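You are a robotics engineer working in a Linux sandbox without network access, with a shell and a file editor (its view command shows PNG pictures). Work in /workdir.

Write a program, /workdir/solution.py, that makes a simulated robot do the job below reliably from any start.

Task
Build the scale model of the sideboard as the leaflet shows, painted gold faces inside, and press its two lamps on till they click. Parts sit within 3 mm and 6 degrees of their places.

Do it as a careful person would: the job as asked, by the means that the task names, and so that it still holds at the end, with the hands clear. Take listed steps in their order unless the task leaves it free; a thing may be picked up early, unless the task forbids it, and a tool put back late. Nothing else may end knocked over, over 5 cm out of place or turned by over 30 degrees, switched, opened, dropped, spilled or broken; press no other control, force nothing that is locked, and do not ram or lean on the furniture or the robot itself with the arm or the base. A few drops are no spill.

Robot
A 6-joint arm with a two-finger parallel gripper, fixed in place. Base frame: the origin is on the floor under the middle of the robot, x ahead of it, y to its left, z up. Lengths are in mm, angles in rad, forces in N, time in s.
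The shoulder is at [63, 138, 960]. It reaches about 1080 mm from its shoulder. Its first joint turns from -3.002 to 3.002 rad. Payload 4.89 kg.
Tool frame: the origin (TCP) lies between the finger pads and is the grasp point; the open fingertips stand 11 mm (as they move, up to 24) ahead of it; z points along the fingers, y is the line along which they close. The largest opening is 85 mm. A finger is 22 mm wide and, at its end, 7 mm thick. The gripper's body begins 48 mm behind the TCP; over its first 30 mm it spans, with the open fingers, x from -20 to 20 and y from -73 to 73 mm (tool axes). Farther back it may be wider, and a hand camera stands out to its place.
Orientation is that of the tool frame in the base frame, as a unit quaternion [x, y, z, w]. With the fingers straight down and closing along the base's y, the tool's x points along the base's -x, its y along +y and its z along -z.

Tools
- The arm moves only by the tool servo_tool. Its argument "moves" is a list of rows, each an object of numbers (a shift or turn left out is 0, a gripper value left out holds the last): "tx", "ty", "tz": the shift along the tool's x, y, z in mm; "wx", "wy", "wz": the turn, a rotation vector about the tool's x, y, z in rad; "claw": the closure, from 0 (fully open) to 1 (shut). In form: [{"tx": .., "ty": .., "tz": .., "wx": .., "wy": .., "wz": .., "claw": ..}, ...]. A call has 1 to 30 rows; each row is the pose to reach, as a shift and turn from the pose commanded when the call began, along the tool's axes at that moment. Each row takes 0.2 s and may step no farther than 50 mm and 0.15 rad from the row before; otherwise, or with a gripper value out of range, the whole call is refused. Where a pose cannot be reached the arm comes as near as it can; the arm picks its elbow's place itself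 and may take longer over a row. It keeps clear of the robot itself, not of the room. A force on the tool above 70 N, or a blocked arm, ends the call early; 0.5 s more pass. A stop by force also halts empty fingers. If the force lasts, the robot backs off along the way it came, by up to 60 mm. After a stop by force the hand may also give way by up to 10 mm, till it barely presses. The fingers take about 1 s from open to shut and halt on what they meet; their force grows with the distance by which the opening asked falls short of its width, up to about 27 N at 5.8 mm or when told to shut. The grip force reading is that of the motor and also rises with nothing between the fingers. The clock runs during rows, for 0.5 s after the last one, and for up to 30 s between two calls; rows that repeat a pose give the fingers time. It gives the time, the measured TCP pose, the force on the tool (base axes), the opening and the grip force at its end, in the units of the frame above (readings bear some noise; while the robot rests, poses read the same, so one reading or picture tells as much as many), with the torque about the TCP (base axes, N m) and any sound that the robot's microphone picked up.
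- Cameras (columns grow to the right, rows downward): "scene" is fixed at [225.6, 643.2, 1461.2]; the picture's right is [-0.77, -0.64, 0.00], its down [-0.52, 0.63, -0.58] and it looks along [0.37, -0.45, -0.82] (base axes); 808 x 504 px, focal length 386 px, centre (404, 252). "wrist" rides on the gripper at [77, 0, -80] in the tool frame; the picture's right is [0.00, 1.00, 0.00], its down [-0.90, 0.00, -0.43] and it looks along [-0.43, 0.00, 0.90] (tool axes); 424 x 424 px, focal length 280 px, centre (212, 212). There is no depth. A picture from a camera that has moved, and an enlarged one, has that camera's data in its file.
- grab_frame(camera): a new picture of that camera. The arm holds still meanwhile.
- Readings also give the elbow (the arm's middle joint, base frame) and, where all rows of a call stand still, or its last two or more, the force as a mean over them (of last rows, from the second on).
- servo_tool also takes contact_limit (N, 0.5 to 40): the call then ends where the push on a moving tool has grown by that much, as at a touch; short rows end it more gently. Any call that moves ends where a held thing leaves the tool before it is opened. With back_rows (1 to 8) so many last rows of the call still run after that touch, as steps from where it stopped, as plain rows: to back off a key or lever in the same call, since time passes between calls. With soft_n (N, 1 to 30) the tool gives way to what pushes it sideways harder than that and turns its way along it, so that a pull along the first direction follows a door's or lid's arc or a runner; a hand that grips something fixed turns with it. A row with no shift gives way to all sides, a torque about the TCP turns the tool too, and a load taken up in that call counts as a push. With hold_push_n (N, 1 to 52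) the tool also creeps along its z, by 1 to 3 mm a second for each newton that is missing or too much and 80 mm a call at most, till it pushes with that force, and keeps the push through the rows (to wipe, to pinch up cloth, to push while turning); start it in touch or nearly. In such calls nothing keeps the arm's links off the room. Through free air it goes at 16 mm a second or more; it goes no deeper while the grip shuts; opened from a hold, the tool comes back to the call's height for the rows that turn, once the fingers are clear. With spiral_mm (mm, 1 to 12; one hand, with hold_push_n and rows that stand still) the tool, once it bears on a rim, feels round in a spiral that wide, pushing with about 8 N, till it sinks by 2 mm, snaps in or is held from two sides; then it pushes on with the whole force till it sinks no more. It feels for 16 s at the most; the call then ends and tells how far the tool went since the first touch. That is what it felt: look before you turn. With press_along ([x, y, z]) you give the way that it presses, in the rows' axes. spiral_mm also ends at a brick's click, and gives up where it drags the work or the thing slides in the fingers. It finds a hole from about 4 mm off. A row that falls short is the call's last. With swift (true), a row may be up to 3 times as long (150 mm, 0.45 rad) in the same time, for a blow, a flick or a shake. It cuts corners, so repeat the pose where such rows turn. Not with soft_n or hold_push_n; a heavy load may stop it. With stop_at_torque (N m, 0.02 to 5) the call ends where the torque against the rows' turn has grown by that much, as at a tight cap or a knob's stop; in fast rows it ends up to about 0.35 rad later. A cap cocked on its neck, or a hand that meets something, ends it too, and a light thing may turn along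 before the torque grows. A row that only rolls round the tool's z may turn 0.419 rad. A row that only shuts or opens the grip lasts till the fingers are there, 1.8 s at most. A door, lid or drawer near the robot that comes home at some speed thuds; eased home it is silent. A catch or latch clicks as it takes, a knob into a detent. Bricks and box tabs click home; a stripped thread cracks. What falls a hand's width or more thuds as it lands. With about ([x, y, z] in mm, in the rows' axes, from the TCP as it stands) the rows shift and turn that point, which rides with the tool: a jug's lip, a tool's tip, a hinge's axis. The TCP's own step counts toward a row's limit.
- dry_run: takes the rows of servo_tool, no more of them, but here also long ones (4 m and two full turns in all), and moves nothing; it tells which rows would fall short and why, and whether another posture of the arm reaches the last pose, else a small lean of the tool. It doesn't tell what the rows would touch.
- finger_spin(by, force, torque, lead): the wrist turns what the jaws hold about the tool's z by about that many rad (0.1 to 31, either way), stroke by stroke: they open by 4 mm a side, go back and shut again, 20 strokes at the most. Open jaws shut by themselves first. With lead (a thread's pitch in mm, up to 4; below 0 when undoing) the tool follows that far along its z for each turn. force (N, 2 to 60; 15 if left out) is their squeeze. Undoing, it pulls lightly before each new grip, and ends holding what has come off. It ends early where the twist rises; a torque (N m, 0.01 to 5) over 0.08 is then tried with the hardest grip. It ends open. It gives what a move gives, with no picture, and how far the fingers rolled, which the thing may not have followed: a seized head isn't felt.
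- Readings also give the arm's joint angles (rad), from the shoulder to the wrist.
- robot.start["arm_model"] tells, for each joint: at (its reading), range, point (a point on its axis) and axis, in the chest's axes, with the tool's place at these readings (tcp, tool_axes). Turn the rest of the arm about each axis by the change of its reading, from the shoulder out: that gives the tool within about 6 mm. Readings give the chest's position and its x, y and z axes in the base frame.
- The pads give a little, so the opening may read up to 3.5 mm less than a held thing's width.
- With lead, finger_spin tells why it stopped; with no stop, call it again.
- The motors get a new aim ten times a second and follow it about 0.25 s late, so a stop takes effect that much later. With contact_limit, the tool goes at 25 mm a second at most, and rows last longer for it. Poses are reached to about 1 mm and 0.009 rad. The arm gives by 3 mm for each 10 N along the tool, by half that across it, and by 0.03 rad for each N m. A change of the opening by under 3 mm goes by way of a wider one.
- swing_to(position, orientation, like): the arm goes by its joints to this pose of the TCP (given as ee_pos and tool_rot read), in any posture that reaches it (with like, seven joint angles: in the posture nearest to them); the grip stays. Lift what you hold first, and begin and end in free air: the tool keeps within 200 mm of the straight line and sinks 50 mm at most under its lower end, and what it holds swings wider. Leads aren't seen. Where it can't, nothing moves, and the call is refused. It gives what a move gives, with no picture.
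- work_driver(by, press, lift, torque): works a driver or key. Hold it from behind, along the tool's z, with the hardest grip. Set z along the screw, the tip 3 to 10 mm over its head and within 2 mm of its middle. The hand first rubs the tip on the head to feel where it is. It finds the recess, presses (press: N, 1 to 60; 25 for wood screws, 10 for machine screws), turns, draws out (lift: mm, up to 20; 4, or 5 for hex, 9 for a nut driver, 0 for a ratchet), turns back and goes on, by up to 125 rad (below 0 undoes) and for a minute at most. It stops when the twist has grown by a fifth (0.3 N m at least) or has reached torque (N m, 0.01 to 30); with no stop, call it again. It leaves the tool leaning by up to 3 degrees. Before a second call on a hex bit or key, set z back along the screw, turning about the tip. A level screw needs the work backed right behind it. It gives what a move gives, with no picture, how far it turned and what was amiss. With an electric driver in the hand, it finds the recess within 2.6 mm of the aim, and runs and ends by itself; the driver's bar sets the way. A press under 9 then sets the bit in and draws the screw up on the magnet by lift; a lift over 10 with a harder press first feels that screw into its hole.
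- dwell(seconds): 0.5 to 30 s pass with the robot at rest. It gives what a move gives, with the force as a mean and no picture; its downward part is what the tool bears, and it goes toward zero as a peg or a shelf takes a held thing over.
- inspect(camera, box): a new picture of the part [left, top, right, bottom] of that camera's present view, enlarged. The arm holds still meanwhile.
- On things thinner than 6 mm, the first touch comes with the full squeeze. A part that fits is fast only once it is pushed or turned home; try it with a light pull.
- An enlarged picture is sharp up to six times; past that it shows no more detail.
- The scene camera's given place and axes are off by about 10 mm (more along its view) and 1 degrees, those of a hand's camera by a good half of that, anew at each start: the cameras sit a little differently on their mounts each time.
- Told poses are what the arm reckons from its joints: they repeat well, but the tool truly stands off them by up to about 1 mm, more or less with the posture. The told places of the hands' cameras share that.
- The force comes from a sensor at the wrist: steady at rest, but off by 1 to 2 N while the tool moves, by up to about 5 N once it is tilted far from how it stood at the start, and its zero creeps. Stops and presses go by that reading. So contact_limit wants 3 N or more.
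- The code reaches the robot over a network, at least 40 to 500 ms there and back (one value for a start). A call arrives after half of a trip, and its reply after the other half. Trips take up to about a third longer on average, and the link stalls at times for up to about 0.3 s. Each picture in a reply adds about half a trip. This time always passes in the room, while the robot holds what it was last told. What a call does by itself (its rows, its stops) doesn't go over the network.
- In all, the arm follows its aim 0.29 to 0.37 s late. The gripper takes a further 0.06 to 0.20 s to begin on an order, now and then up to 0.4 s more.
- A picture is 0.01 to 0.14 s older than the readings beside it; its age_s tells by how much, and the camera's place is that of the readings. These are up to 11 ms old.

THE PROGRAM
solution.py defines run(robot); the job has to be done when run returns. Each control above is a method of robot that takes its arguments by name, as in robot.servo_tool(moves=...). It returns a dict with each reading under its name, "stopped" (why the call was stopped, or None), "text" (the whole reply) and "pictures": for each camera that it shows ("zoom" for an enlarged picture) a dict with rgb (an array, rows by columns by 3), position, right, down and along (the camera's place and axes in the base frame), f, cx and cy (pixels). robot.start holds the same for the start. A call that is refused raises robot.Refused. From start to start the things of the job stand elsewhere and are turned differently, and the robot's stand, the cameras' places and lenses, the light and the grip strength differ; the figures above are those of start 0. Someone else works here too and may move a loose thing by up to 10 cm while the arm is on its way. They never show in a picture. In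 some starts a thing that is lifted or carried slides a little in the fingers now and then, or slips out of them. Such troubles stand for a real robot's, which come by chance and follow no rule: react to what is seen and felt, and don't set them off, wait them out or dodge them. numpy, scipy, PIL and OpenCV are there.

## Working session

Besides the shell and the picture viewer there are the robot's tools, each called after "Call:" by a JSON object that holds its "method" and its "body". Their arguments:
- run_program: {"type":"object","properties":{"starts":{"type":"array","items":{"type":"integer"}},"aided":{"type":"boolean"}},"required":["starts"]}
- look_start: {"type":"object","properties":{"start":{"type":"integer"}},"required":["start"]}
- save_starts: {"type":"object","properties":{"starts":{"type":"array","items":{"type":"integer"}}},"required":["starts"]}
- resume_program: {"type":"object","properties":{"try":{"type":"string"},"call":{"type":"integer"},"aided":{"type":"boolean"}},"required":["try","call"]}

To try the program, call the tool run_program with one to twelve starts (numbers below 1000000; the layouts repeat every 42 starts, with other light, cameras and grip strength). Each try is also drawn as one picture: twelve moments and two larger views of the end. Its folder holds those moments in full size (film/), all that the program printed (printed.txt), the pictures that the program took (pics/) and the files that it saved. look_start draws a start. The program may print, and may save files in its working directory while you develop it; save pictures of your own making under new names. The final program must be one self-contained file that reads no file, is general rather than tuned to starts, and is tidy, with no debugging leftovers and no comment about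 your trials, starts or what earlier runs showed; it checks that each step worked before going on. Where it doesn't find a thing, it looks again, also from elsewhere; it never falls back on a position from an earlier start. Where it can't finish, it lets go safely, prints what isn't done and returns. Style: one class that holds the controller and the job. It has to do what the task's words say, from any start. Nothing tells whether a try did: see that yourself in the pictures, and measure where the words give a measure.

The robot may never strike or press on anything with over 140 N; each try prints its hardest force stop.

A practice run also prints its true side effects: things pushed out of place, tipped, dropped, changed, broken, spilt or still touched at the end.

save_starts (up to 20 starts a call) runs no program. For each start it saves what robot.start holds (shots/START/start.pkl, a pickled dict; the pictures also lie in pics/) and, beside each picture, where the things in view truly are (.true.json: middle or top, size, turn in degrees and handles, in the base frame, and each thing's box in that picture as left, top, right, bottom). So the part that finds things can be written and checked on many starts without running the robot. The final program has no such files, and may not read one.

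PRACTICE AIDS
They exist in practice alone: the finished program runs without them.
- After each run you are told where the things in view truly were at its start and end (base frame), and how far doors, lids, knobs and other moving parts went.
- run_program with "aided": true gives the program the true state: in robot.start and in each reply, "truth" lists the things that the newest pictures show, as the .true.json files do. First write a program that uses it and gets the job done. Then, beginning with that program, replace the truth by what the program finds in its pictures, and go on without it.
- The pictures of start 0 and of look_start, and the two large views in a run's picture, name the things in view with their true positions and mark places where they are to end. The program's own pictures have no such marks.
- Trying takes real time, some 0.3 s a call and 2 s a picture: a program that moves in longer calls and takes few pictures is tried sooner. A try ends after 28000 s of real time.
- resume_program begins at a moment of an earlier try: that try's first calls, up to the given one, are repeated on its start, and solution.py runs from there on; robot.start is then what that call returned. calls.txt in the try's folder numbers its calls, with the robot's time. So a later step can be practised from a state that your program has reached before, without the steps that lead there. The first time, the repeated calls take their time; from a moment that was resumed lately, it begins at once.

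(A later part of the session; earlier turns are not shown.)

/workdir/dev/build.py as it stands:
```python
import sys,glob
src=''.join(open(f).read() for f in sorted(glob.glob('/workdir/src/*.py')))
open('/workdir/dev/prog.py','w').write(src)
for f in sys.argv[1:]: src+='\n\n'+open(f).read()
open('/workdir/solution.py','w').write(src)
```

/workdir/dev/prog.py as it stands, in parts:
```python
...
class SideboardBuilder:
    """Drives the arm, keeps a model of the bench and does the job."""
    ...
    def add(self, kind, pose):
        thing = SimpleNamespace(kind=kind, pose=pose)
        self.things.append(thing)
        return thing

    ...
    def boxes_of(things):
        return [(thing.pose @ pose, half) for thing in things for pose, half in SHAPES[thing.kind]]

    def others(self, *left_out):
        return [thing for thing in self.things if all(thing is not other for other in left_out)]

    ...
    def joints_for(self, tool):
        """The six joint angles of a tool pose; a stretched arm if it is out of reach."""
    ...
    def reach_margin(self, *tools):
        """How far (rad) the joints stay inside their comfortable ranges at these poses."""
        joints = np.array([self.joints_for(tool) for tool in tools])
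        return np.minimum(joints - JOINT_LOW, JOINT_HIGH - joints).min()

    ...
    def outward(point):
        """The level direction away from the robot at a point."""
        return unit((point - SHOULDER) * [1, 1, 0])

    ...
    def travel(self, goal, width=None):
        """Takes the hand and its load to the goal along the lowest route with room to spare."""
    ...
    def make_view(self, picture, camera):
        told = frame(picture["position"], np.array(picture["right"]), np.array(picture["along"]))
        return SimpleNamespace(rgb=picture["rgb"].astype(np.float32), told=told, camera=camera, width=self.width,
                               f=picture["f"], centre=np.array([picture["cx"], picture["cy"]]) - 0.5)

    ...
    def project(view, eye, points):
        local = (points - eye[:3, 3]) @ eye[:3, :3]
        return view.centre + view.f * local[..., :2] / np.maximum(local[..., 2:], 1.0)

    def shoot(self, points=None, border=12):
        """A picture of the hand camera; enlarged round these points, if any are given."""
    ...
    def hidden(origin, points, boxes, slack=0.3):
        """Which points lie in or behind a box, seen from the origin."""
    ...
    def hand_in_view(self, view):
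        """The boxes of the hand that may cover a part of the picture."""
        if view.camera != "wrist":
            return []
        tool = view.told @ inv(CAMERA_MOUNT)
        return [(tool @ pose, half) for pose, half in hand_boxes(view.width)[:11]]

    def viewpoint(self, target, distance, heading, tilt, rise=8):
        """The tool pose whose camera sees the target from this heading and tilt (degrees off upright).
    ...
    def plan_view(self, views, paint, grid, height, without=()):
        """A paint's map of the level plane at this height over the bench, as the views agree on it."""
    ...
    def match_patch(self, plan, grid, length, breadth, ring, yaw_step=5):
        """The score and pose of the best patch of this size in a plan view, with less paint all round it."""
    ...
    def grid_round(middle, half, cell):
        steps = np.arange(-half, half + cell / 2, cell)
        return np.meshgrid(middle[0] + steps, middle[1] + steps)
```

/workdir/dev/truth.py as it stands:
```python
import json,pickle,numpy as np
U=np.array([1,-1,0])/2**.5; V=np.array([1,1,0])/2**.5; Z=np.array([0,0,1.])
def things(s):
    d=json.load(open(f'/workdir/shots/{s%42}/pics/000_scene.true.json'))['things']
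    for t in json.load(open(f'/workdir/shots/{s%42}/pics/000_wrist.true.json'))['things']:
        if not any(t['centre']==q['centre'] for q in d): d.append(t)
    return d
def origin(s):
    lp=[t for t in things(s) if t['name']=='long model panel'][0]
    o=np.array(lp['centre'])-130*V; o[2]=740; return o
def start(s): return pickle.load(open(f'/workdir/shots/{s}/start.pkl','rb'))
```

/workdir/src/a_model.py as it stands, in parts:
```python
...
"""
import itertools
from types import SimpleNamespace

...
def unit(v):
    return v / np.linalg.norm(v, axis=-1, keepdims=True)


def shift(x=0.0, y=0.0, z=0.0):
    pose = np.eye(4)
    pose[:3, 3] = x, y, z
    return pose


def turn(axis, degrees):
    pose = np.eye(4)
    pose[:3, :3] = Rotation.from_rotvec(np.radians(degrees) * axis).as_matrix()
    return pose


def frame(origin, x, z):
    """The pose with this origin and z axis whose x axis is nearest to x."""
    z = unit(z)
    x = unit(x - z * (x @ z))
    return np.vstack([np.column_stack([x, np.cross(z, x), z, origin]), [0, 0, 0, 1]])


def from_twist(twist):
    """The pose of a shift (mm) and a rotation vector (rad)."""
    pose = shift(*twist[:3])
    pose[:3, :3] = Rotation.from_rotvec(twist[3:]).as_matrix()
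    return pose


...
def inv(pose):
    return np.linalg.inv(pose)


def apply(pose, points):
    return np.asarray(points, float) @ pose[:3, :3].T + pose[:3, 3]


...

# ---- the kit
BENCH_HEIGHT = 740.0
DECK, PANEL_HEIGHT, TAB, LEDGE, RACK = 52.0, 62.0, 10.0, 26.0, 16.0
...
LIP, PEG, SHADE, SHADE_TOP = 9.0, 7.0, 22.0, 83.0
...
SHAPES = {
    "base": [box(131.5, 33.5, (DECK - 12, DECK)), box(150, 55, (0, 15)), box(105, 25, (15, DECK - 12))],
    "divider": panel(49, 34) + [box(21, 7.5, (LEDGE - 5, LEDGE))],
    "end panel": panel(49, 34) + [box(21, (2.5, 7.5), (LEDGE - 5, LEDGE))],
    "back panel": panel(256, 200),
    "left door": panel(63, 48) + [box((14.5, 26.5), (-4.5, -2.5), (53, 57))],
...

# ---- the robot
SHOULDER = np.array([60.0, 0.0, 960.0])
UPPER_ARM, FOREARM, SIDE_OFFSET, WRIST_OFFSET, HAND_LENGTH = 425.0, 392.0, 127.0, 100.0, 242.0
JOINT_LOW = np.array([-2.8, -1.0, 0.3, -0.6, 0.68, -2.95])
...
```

View /tmp/m.png

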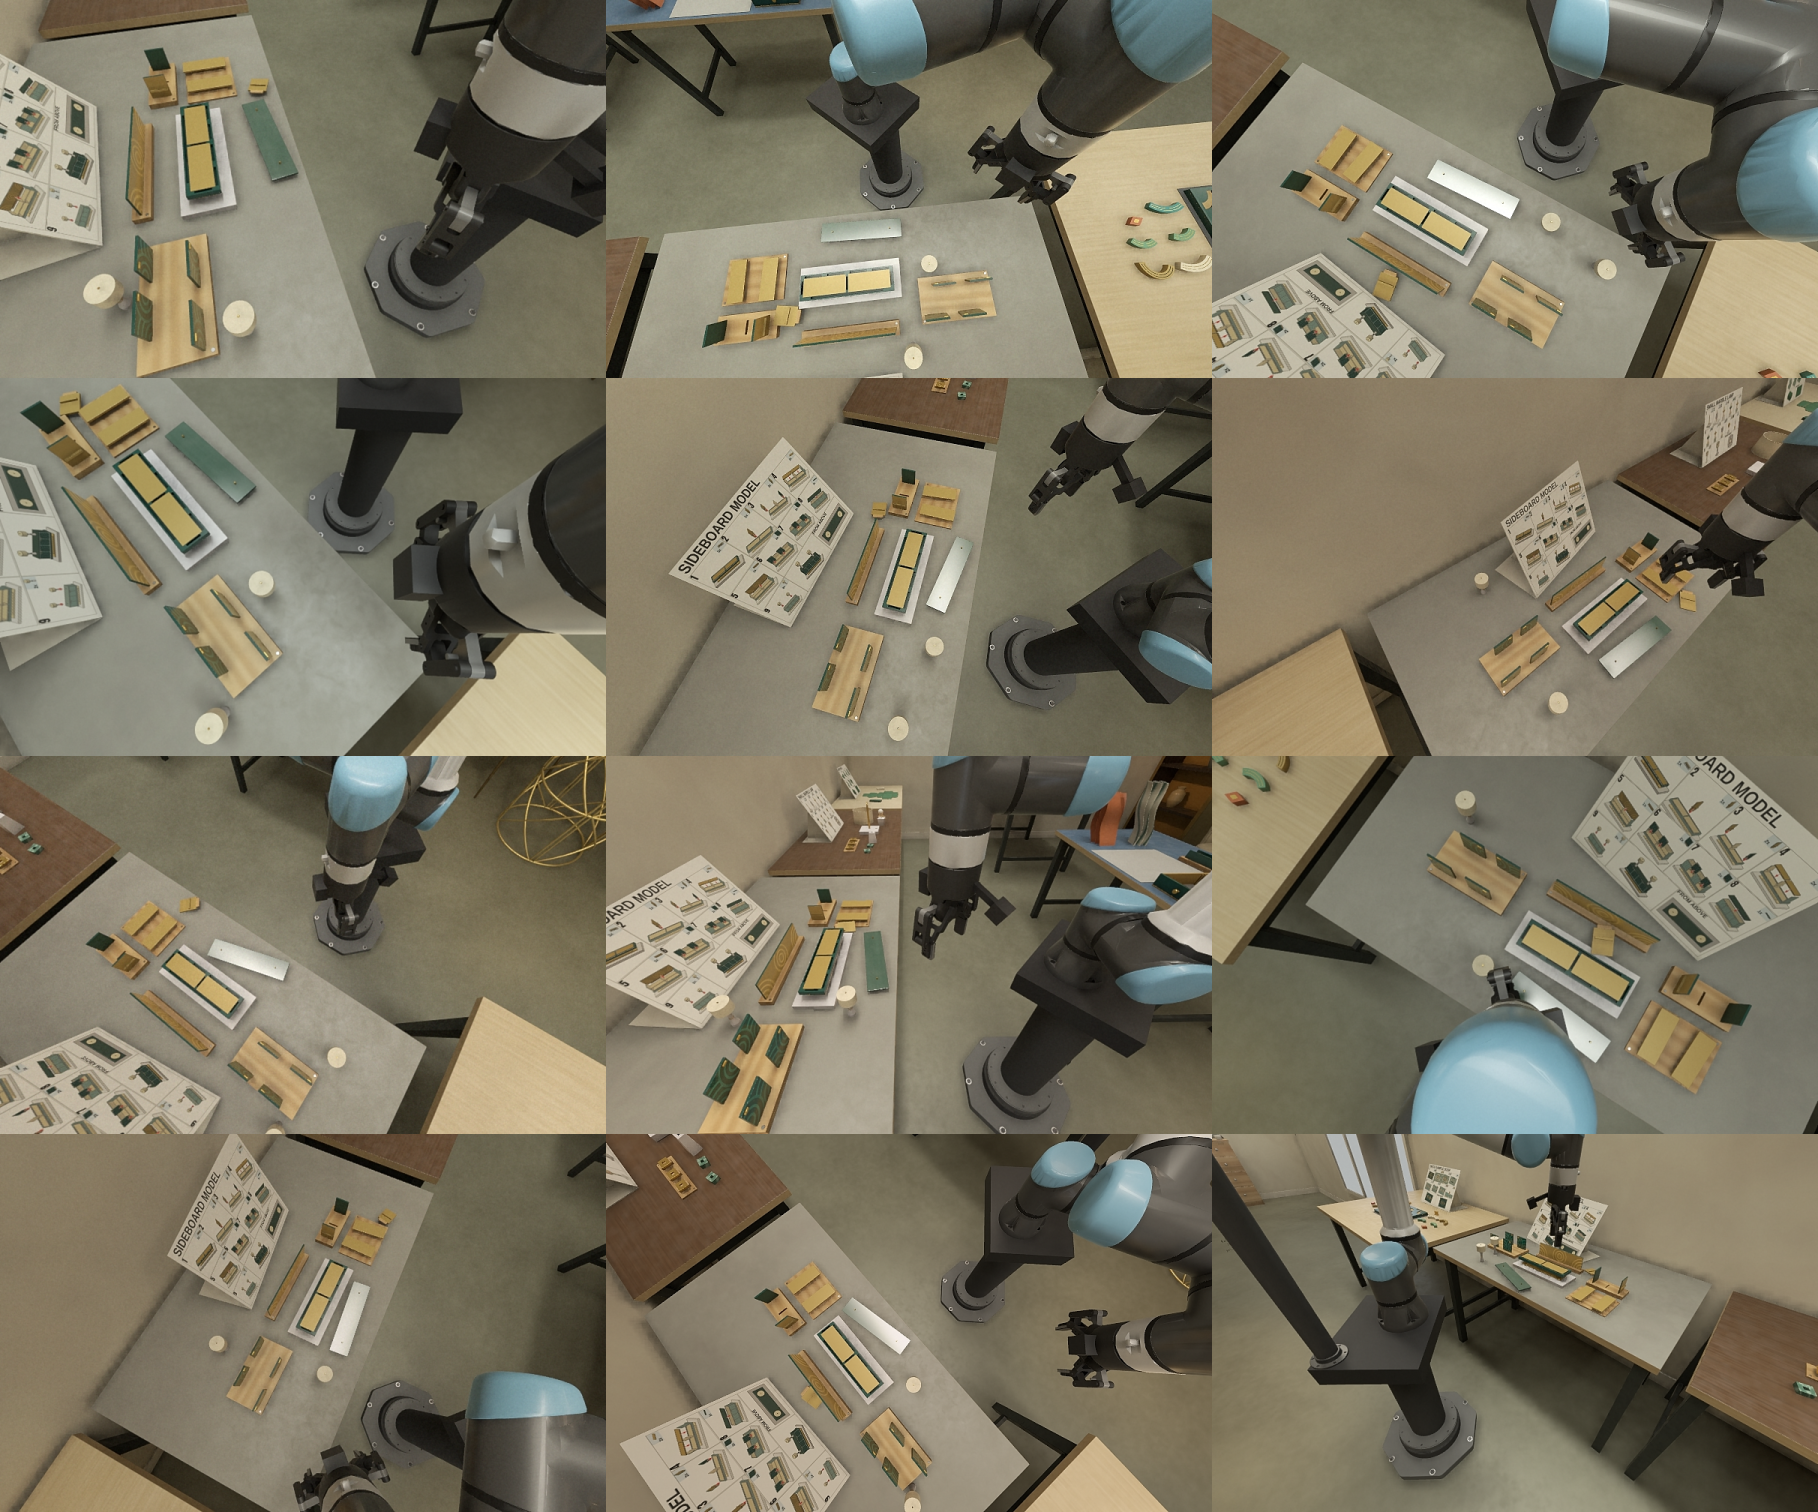

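```bash
cd /workdir
python3 - <<'EOF'
import re
p='/workdir/src/a_model.py'
s=open(p).read()
s=s.replace('''import itertools
from types''','''import functools
import itertools
from types''')
s=s.replace('''# ---- the kit
''','''def polygon(corners):
    corners = np.array(corners, float)
    return list(zip(corners, np.roll(corners, -1, 0)))


def rectangle(x, y, half_x, half_y, z):
    return polygon([(x + i * half_x, y + j * half_y, z) for i, j in ((-1, -1), (1, -1), (1, 1), (-1, 1))])


def circle(radius, z, x=0.0):
    return polygon([(x + radius * np.cos(a), radius * np.sin(a), z) for a in np.radians(np.arange(0, 360, 10))])


def corners_of(pose, half):
    return apply(pose, half * np.array(list(itertools.product((-1, 1), repeat=3))))


def edges_of(boxes):
    pairs = [(i, i + bit) for i in range(8) for bit in (1, 2, 4) if not i & bit]
    return [(corners[i], corners[j]) for corners in itertools.starmap(corners_of, boxes) for i, j in pairs]


# ---- the kit
''')
s=s.replace('''
# ---- the robot
''','''LINES = {kind: edges_of(boxes) for kind, boxes in SHAPES.items()} | {
    "base": rectangle(0, 0, 150, 55, 15) + rectangle(0, 0, 131.5, 33.5, DECK)
            + rectangle(-62.75, 0, 59.15, 23.6, DECK + 0.3) + rectangle(62.75, 0, 59.15, 23.6, DECK + 0.3),
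    "lamp": circle(SHADE, SHADE_TOP) + circle(SHADE, 55) + circle(8, 0),
}


@functools.cache
def outline(kind):
    """Points along the edges that pictures show of a thing, and the edges' directions there."""
    starts, ends = np.array(LINES[kind]).transpose(1, 0, 2)
    lengths = np.linalg.norm(ends - starts, axis=1)
    counts = np.maximum(np.ceil(lengths * 400 / lengths.sum()), np.clip(lengths // 1.6, 1, 3)).astype(int)
    index = np.repeat(np.arange(len(counts)), counts)
    along = np.concatenate([(np.arange(count) + 0.5) / count for count in counts])
    return starts[index] + along[:, None] * (ends - starts)[index], unit(ends - starts)[index]


# ---- the robot
''')
open(p,'w').write(s)
EOF
cat > src/d_fit.py <<'EOF'
    # ------------------------------------------------------------------ fitting things to their edges

    @staticmethod
    def edge_maps(view, blur):
        """For twelve directions, how surely an edge runs through each pixel, smeared by `blur` pixels."""
        if not hasattr(view, "edges"):
            smooth = cv2.GaussianBlur(view.rgb, (0, 0), 0.9)
            light = smooth.mean(2, keepdims=True) + 50
            gx, gy = (cv2.Sobel(smooth, -1, i, 1 - i) / (8 * light) for i in (1, 0))
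            xx, xy, yy = (gx * gx).sum(2), (gx * gy).sum(2), (gy * gy).sum(2)
            ceiling = cv2.dilate(xx + yy, np.ones((3, 3))) + 4 * np.median(xx + yy) + 0.018 ** 2
            angles = np.radians(np.arange(12, dtype=np.float32) * 15)
            across = [xx * np.cos(a) ** 2 + xy * np.sin(2 * a) + yy * np.sin(a) ** 2 for a in angles]
            view.edges = {0: np.dstack([np.maximum(6 * power - 5 * (xx + yy), 0) / ceiling for power in across])}
        if blur not in view.edges:
            view.edges[blur] = cv2.GaussianBlur(view.edges[0], (0, 0), blur)
        return view.edges[blur]

    def in_sight(self, view, thing, points):
        """Which of these points of a thing a view shows."""
        eye, world = self.eye(view), apply(thing.pose, points)
        pixels = self.project(view, eye, world)
        shown = ((pixels > 3) & (pixels < np.array(view.rgb.shape[1::-1]) - 4)).all(1)
        shown &= (world - eye[:3, 3]) @ eye[:3, 2] > 20
        for boxes, slack in ((self.boxes_of([thing]), 0.3), (self.boxes_of(self.others(thing)), 1.0),
                             (self.hand_in_view(view), -0.3)):
            shown[shown] = ~self.hidden(eye[:3, 3], world[shown], boxes, slack)
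        return shown

    def seen_edges(self, view, thing):
        """The thing's edge points that a view shows, their pixels and the edges' normals there."""
        points, directions = outline(thing.kind)
        shown = self.in_sight(view, thing, points)
        points, directions = points[shown], directions[shown]
        here, there = (self.project(view, self.eye(view), apply(thing.pose, p)) for p in (points, points + directions))
        return points, here, unit(there - here + 1e-9)[:, ::-1] * [-1, 1]

    def edge_offsets(self, view, pixels, normals, reach):
        """How far along its normal the nearest clear edge is from each pixel; NaN where there is none."""
        steps = np.arange(-reach - 1.5, reach + 1.6, 0.25)
        spots = pixels[:, None] + steps[:, None] * normals[:, None]
        sideways = (normals[:, ::-1] * [-1, 1])[:, None]
        profile = np.mean([cv2.remap(view.rgb, (spots + aside * sideways).astype(np.float32), None, cv2.INTER_LINEAR,
                                     borderMode=cv2.BORDER_REPLICATE) for aside in (-2, -1, 0, 1, 2)], axis=0)
        slope = 4 * np.linalg.norm(gaussian_filter1d(profile, 2.5, axis=1, order=1, mode="nearest"), axis=2)
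        before, middle, after = slope[:, 5:-7], slope[:, 6:-6], slope[:, 7:-5]
        steps = steps[6:-6]
        clear = (middle >= before) & (middle > after) & (middle > 0.016 * (profile.mean((1, 2))[:, None] + 50))
        best = np.argmax(clear * np.sqrt(middle) * np.exp(-(steps / reach) ** 2), axis=1)
        before, middle, after, clear = (a[np.arange(len(best)), best] for a in (before, middle, after, clear))
        nudge = 0.125 * (before - after) / np.minimum(before - 2 * middle + after, -1e-6)
        return np.where(clear, steps[best] + nudge, np.nan)

    def agreement(self, thing, views):
        """The share of a thing's edges in sight that the pictures bear out."""
        scores = [np.zeros(12)]
        for view in views:
            _, pixels, normals = self.seen_edges(view, thing)
            columns, rows = np.round(pixels).astype(int).T
            scores.append(np.minimum(self.edge_maps(view, 0)[rows, columns, self.direction_bin(normals)] / 0.5, 1))
        return float(np.concatenate(scores).mean())

    @staticmethod
    def direction_bin(normals):
        return np.round(np.degrees(np.arctan2(normals[..., 1], normals[..., 0])) / 15).astype(int) % 12

    def scan(self, thing, views, spread, about, tries):
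        """The twist, in units of the spread, at which the thing's edges lie best on those in the pictures."""
        sights = []
        for view in views:
            points, _, normals = self.seen_edges(view, thing)
            if len(points):
                some = np.linspace(0, len(points) - 1, min(len(points), 40 + 120 // len(views))).astype(int)
                sights.append((view, apply(inv(about) @ thing.pose, points[some]), self.direction_bin(normals[some])))
        guesses = self.random.uniform(-1, 1, (tries, 6))
        guesses[0] = 0
        for scatter in (0.15, 0.09, 0.05, 0.03, 0.02):
            twists = guesses * spread
            turns = Rotation.from_rotvec(twists[:, 3:]).as_matrix().transpose(0, 2, 1)
            scores = np.zeros(len(guesses))
            for view, points, bins in sights:
                eye = inv(about) @ self.eye(view)
                pixels = self.project(view, eye, points @ turns + twists[:, None, :3])
                smear = scatter * spread[:3].max() * view.f / np.linalg.norm(eye[:3, 3])
                maps = self.edge_maps(view, 0.7 * 2 ** int(np.clip(np.log2(smear + 1e-9), 0, 3)))
                pixels = np.clip(np.round(pixels), 0, np.array(maps.shape[1::-1]) - 1).astype(int)
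                scores += maps[pixels[..., 1], pixels[..., 0], bins].sum(1)
            elite = guesses[np.argsort(-scores * (1 - 0.02 * (guesses ** 2).sum(1)))[:tries // 40]]
            brood = np.repeat(elite, 14, axis=0)
            guesses = np.vstack([elite, np.clip(brood + self.random.normal(0, scatter, brood.shape), -1, 1)])
        return guesses[0]

    def fit(self, thing, views, spread, about=None, tries=1600, mount_spread=None):
        """Moves a thing onto its edges in the pictures and returns how well they then agree.

        The spread tells how far off it may be: three shifts (mm) and three turns (degrees) in the
        frame `about`. With a mount_spread, the hand camera's error is fitted along with it.
        """
        if about is None:
            about = frame(apply(thing.pose, SHAPES[thing.kind][0][0][:3, 3]), thing.pose[:3, 0] + 1e-6 * Y, Z)
        spread = np.r_[spread, [] if mount_spread is None else mount_spread]
        spread = spread * np.resize(np.repeat([1, np.pi / 180], 3), len(spread))
        local, mount = inv(about) @ thing.pose, self.mount_error
        guess = np.zeros(len(spread))

        def move(scaled):
            twists = scaled * spread
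            thing.pose = about @ from_twist(twists[:6]) @ local
            if mount_spread is not None:
                self.mount_error = mount @ from_twist(twists[6:])

        def misses(scaled, sights):
            move(scaled)
            return np.concatenate([((self.project(view, self.eye(view), apply(thing.pose, points)) - found)
                                    * normals).sum(1) for view, points, found, normals in sights])

        if tries:
            guess[:6] = self.scan(thing, views, spread[:6], about, tries)
        for reach in (3, 2.5, 2, 1.5, 1.5):
            move(guess)
            sights = []
            for view in views:
                points, pixels, normals = self.seen_edges(view, thing)
                if len(points):
                    offsets = self.edge_offsets(view, pixels, normals, reach)
                    ok = np.isfinite(offsets)
                    sights.append((view, points[ok], (pixels + offsets[:, None] * normals)[ok], normals[ok]))
            if not sights:
                break
            miss = misses(guess, sights)
            slopes = np.column_stack([(misses(guess + step, sights) - miss) / 0.01 for step in 0.01 * np.eye(len(guess))])
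            step = np.zeros(len(guess))
            for _ in range(4):
                weighted = slopes.T / (1 + ((miss + slopes @ step) / (reach / 3)) ** 2)
                step = -np.linalg.solve(weighted @ slopes + 6 * np.eye(len(guess)), weighted @ miss + 6 * guess)
            guess += step
        move(guess)
        return self.agreement(thing, views)

EOF
cat > dev/viz.py <<'EOF'
import cv2,numpy as np
def overlay(b,view,things,S=2,label=None):
    im=cv2.resize(np.clip(view.rgb[...,::-1],0,255).astype(np.uint8),None,fx=S,fy=S,interpolation=cv2.INTER_CUBIC)
    for t in things:
        if t.kind=='bench': continue
        _,px,_=b.seen_edges(view,t)
        for x,y in (px+0.5)*S-0.5:
            cv2.circle(im,(int(x*16),int(y*16)),12,(255,0,255),-1,cv2.LINE_AA,4)
    if label: cv2.putText(im,label,(4,16),cv2.FONT_HERSHEY_SIMPLEX,0.55,(0,255,255),1,cv2.LINE_AA)
    return im
EOF
cat > dev/h_collect.py <<'EOF'
import pickle
def strip(v): return SimpleNamespace(rgb=v.rgb.astype(np.uint8),told=v.told,camera=v.camera,width=v.width,f=v.f,centre=v.centre)
def run(robot):
    b=SideboardBuilder(robot); out={'start':robot.start,'high':[],'cal':[]}
    v=b.make_view(robot.start['pictures']['scene'],'scene')
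    g=b.grid_round(SHOULDER+[200,0,0],900,5)
    sc,T=b.match_patch(b.plan_view([v],'warm on green',g,DECK),g,244,47,10,6)
    roof=b.add('bench',shift(z=BENCH_HEIGHT+250))
    def high(p,tilt=10,d=440,heading=None):
        h=b.outward(p) if heading is None else heading
        t=b.viewpoint(p,d,h,tilt,rise=10)
        while b.reach_margin(t)<0.05 and tilt<50: tilt+=4; t=b.viewpoint(p,d*np.cos(np.radians(10))/np.cos(np.radians(tilt)),h,tilt,rise=10)
        b.travel(t); w=b.shoot(); out['high'].append(strip(w)); print(np.round(b.tool[:3,3]),tilt,b.reading['t']); return w
    b.things.remove(b.things[-1]) if False else None
    b.things=[b.bench]
    w=high(T[:3,3])
    g=b.grid_round(T[:3,3],250,3)
    sc,T=b.match_patch(b.plan_view([w],'warm on green',g,DECK),g,244,47,10,3)
    if T[:3,1]@b.outward(T[:3,3])<0: T=T@turn(Z,180)
    b.base=b.add('base',T); q=b.fit(b.base,[w],(12,12,8,1,1,4)); print(sc,q,b.base.pose[:3,3])
    T=b.base.pose
    for u,v in ((-330,-40),(-330,170),(0,200),(300,130),(300,-50)):
        high(apply(T,[u,v,0]),heading=T[:3,1])
    mid=apply(T,[0,0,DECK])
    for swing,tilt,d in ((0,8,250),(85,28,260),(85,-2,250),(0,45,260),(-85,-2,250),(-85,28,260)):
        t=b.viewpoint(mid,d,apply(turn(Z,swing),T[:3,1]),tilt,rise=10)
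        print(swing,tilt,round(b.reach_margin(t),2),np.round(t[:3,3]))
        if b.reach_margin(t)>0:
            b.travel(t); out['cal'].append(strip(b.shoot()))
    out['base']=T
    pickle.dump(out,open('data.pkl','wb'))
EOF
python3 dev/build.py dev/h_collect.py; cd dev; python3 - <<'EOF'
from prog import *
import truth
np.set_printoptions(precision=2,suppress=True)
for s in (0,1,5,6):
    b=SideboardBuilder(SimpleNamespace(start=truth.start(s))); T=shift(*truth.origin(s))@turn(Z,-45)
    mid=apply(T,[0,0,DECK])
    for swing,tilt,d in ((0,8,250),(85,28,260),(85,-2,250),(0,45,260),(-85,-2,250),(-85,28,260)):
        t=b.viewpoint(mid,d,apply(turn(Z,swing),T[:3,1]),tilt,rise=10)
        print(s,swing,tilt,round(b.reach_margin(t),2),apply(inv(T),t[:3,3]),T[:3,:3].T@t[:3,2],b.joints_for(t))
    for u,v in ((0,0),(-330,-40),(-330,170),(0,200),(300,130),(300,-50)):
        t=b.viewpoint(apply(T,[u,v,0]),440,T[:3,1],10,rise=10)
        print('  high',u,v,round(b.reach_margin(t),2),apply(inv(T),t[:3,3]),T[:3,:3].T@t[:3,2])
EOF
```

```text
0 0 8 0.75 [  0.    31.19 210.71] [ 0.   -0.13 -0.99] [ 0.47  0.72  1.05  1.64  1.61 -0.31]
0 85 28 0.69 [ 29.55  -2.59 220.64] [-0.22  0.02 -0.98] [ 0.33  0.59  1.26  1.77  1.37 -1.95]
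0 85 -2 0.58 [-58.06   5.08 202.88] [ 0.3  -0.03 -0.95] [ 0.63  0.59  1.35  1.96  1.88 -1.65]
0 0 45 0.65 [  0.   -77.68 204.6 ] [-0.    0.49 -0.87] [ 0.31  0.28  2.    2.75  1.34 -0.42]
0 -85 -2 0.64 [ 58.06   5.08 202.88] [-0.3  -0.03 -0.95] [0.28 0.68 1.15 1.65 1.32 0.96]
0 -85 28 0.68 [-29.55  -2.59 220.64] [ 0.22  0.02 -0.98] [0.55 0.54 1.39 1.99 1.78 1.24]
  high 0 0 0.67 [  0.    -7.36 346.82] [ 0.  -0.1 -1. ]
  high -330 -40 0.74 [-330.    -47.36  346.82] [ 0.  -0.1 -1. ]
  high -330 170 -0.3 [-330.    162.64  346.82] [ 0.  -0.1 -1. ]
  high 0 200 -0.3 [  0.   192.64 346.82] [ 0.  -0.1 -1. ]
  high 300 130 -0.3 [300.   122.64 346.82] [ 0.  -0.1 -1. ]
  high 300 -50 0.34 [300.   -57.36 346.82] [ 0.  -0.1 -1. ]
1 0 8 0.84 [  0.    31.19 210.71] [ 0.   -0.13 -0.99] [ 0.38  0.62  1.22  1.72  1.62 -0.4 ]
1 85 28 0.7 [ 29.55  -2.59 220.64] [-0.22  0.02 -0.98] [ 0.23  0.51  1.38  1.79  1.38 -2.05]
1 85 -2 0.59 [-58.06   5.08 202.88] [ 0.3  -0.03 -0.95] [ 0.54  0.49  1.53  2.06  1.87 -1.74]
1 0 45 0.55 [  0.   -77.68 204.6 ] [-0.    0.49 -0.87] [ 0.17  0.21  2.1   2.74  1.28 -0.55]
1 -85 -2 0.66 [ 58.06   5.08 202.88] [-0.3  -0.03 -0.95] [0.19 0.61 1.26 1.67 1.34 0.86]
1 -85 28 0.69 [-29.55  -2.59 220.64] [ 0.22  0.02 -0.98] [0.46 0.44 1.55 2.07 1.77 1.15]
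  high 0 0 0.83 [  0.    -7.36 346.82] [ 0.  -0.1 -1. ]
  high -330 -40 0.89 [-330.    -47.36  346.82] [ 0.  -0.1 -1. ]
  high -330 170 -0.3 [-330.    162.64  346.82] [ 0.  -0.1 -1. ]
  high 0 200 -0.3 [ -0.   192.64 346.82] [ 0.  -0.1 -1. ]
  high 300 130 -0.3 [300.   122.64 346.82] [ 0.  -0.1 -1. ]
  high 300 -50 0.43 [300.   -57.36 346.82] [ 0.  -0.1 -1. ]
5 0 8 0.85 [  0.    31.19 210.71] [ 0.   -0.13 -0.99] [ 0.49  0.46  1.46  1.8   1.61 -0.29]
5 85 28 0.69 [ 29.55  -2.59 220.64] [-0.22  0.02 -0.98] [ 0.33  0.34  1.64  1.9   1.37 -1.95]
5 85 -2 0.58 [-58.06   5.08 202.88] [ 0.3  -0.03 -0.95] [ 0.68  0.38  1.68  2.06  1.88 -1.59]
5 0 45 0.36 [  0.   -77.68 204.6 ] [-0.    0.49 -0.87] [ 0.31  0.05  2.29  2.81  1.34 -0.43]
5 -85 -2 0.64 [ 58.06   5.08 202.88] [-0.3  -0.03 -0.95] [0.27 0.42 1.56 1.81 1.32 0.95]
5 -85 28 0.68 [-29.55  -2.59 220.64] [ 0.22  0.02 -0.98] [0.59 0.31 1.72 2.09 1.78 1.29]
  high 0 0 0.86 [  0.    -7.36 346.82] [ 0.  -0.1 -1. ]
  high -330 -40 0.87 [-330.    -47.36  346.82] [ 0.  -0.1 -1. ]
  high -330 170 -0.13 [-330.    162.64  346.82] [ 0.  -0.1 -1. ]
  high 0 200 0.04 [  0.   192.64 346.82] [ 0.  -0.1 -1. ]
  high 300 130 -0.2 [300.   122.64 346.82] [ 0.  -0.1 -1. ]
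  high 300 -50 0.82 [300.   -57.36 346.82] [ 0.  -0.1 -1. ]
6 0 8 0.52 [  0.    31.19 210.71] [ 0.   -0.13 -0.99] [ 0.55  0.85  0.82  1.54  1.6  -0.24]
6 85 28 0.68 [ 29.55  -2.59 220.64] [-0.22  0.02 -0.98] [ 0.42  0.68  1.11  1.73  1.36 -1.86]
6 85 -2 0.58 [-58.06   5.08 202.88] [ 0.3  -0.03 -0.95] [ 0.7   0.72  1.13  1.85  1.88 -1.57]
6 0 45 0.72 [  0.   -77.68 204.6 ] [-0.    0.49 -0.87] [ 0.43  0.37  1.89  2.74  1.4  -0.31]
6 -85 -2 0.62 [ 58.06   5.08 202.88] [-0.3  -0.03 -0.95] [0.37 0.77 1.   1.62 1.3  1.05]
6 -85 28 0.68 [-29.55  -2.59 220.64] [ 0.22  0.02 -0.98] [0.63 0.65 1.2  1.9  1.78 1.33]
  high 0 0 0.45 [  0.    -7.36 346.82] [ 0.  -0.1 -1. ]
  high -330 -40 0.43 [-330.    -47.36  346.82] [ 0.  -0.1 -1. ]
  high -330 170 -0.3 [-330.    162.64  346.82] [ 0.  -0.1 -1. ]
  high 0 200 -0.3 [  0.   192.64 346.82] [ 0.  -0.1 -1. ]
  high 300 130 -0.3 [300.   122.64 346.82] [ 0.  -0.1 -1. ]
  high 300 -50 0.2 [300.   -57.36 346.82] [ 0.  -0.1 -1. ]
```

```bash
cd /workdir; python3 - <<'EOF'
p='dev/h_collect.py'
s=open(p).read()
s=s.replace('''    for u,v in ((-330,-40),(-330,170),(0,200),(300,130),(300,-50)):
        high(apply(T,[u,v,0]),heading=T[:3,1])
''','''    for u,v,tilt,d in ((-320,-20,10,440),(-320,220,32,520),(0,220,32,520),(280,220,32,520),(280,-20,10,440)):
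        high(apply(T,[u,v,0]),tilt,d,heading=T[:3,1])
''')
open(p,'w').write(s)
EOF
python3 dev/build.py dev/h_collect.py
```

```text
(no output)
```

Call:
{"method": "run_program", "body": {"starts": [6]}}

```text
start 6: the program ran to its end; ended at 40 s after 26 calls; force stops 0; side effects: none; picture: runs/011_start6/film.png
truly, at the start (base frame, mm): model end panel middle [861.0, 384.0, 782.0], turned 45.0 degrees; model end panel middle [949.0, 295.0, 782.0], turned -135.0 degrees; model divider middle [654.0, 268.0, 747.0], turned 126.0 degrees; model shelf middle [781.0, 288.0, 757.0], turned 44.0 degrees; model shelf middle [849.0, 219.0, 757.0], turned 45.0 degrees; long model panel middle [732.0, 576.0, 782.0], turned -45.0 degrees; left-hand model door middle [470.0, 696.0, 782.0], turned -45.0 degrees; left-hand model door middle [480.0, 798.0, 782.0], turned -45.0 degrees; right-hand model door middle [399.0, 767.0, 782.0], turned -45.0 degrees; right-hand model door middle [547.0, 731.0, 782.0], turned -45.0 degrees; model top middle [529.0, 422.0, 751.0], turned -37.0 degrees; model lamp middle [347.0, 610.0, 784.0], turned 49.0 degrees; model lamp middle [573.0, 783.0, 784.0], turned 102.0 degrees; model base middle [640.0, 484.0, 766.0], turned -45.0 degrees
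truly, at the end (base frame, mm): model end panel middle [861.0, 384.0, 782.0], turned 45.0 degrees; model end panel middle [949.0, 295.0, 782.0], turned -135.0 degrees; model divider middle [654.0, 268.0, 747.0], turned 126.0 degrees; model shelf middle [781.0, 288.0, 757.0], turned 44.0 degrees; model shelf middle [849.0, 219.0, 757.0], turned 45.0 degrees; long model panel middle [732.0, 576.0, 782.0], turned -45.0 degrees; left-hand model door middle [470.0, 696.0, 782.0], turned -45.0 degrees; left-hand model door middle [480.0, 798.0, 782.0], turned -45.0 degrees; right-hand model door middle [399.0, 767.0, 782.0], turned -45.0 degrees; right-hand model door middle [547.0, 731.0, 782.0], turned -45.0 degrees; model top middle [529.0, 422.0, 751.0], turned -37.0 degrees; model lamp middle [347.0, 610.0, 784.0], turned 49.0 degrees; model lamp middle [573.0, 783.0, 784.0], turned 102.0 degrees; model base middle [640.0, 484.0, 766.0], turned -45.0 degrees; leaflet middle [815.0, 752.0, 873.0], turned -45.0 degrees
[ 644.  496. 1087.] 10 3.4
1.4992075 0.9260275108978082 [635.18375381 485.03172721 736.42641354]
[ 389.  692. 1084.] 10 6.9
[ 439.  740. 1124.] 32 9.0
[ 664.  514. 1124.] 32 11.9
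[ 861.  314. 1123.] 32 14.6
[ 813.  267. 1082.] 10 17.3
0 8 0.54 [658. 507. 947.]
85 28 0.68 [654. 462. 957.]
85 -2 0.58 [598. 530. 939.]
0 45 0.73 [580. 430. 941.]
-85 -2 0.62 [680. 447. 939.]
-85 28 0.68 [613. 504. 957.]
```

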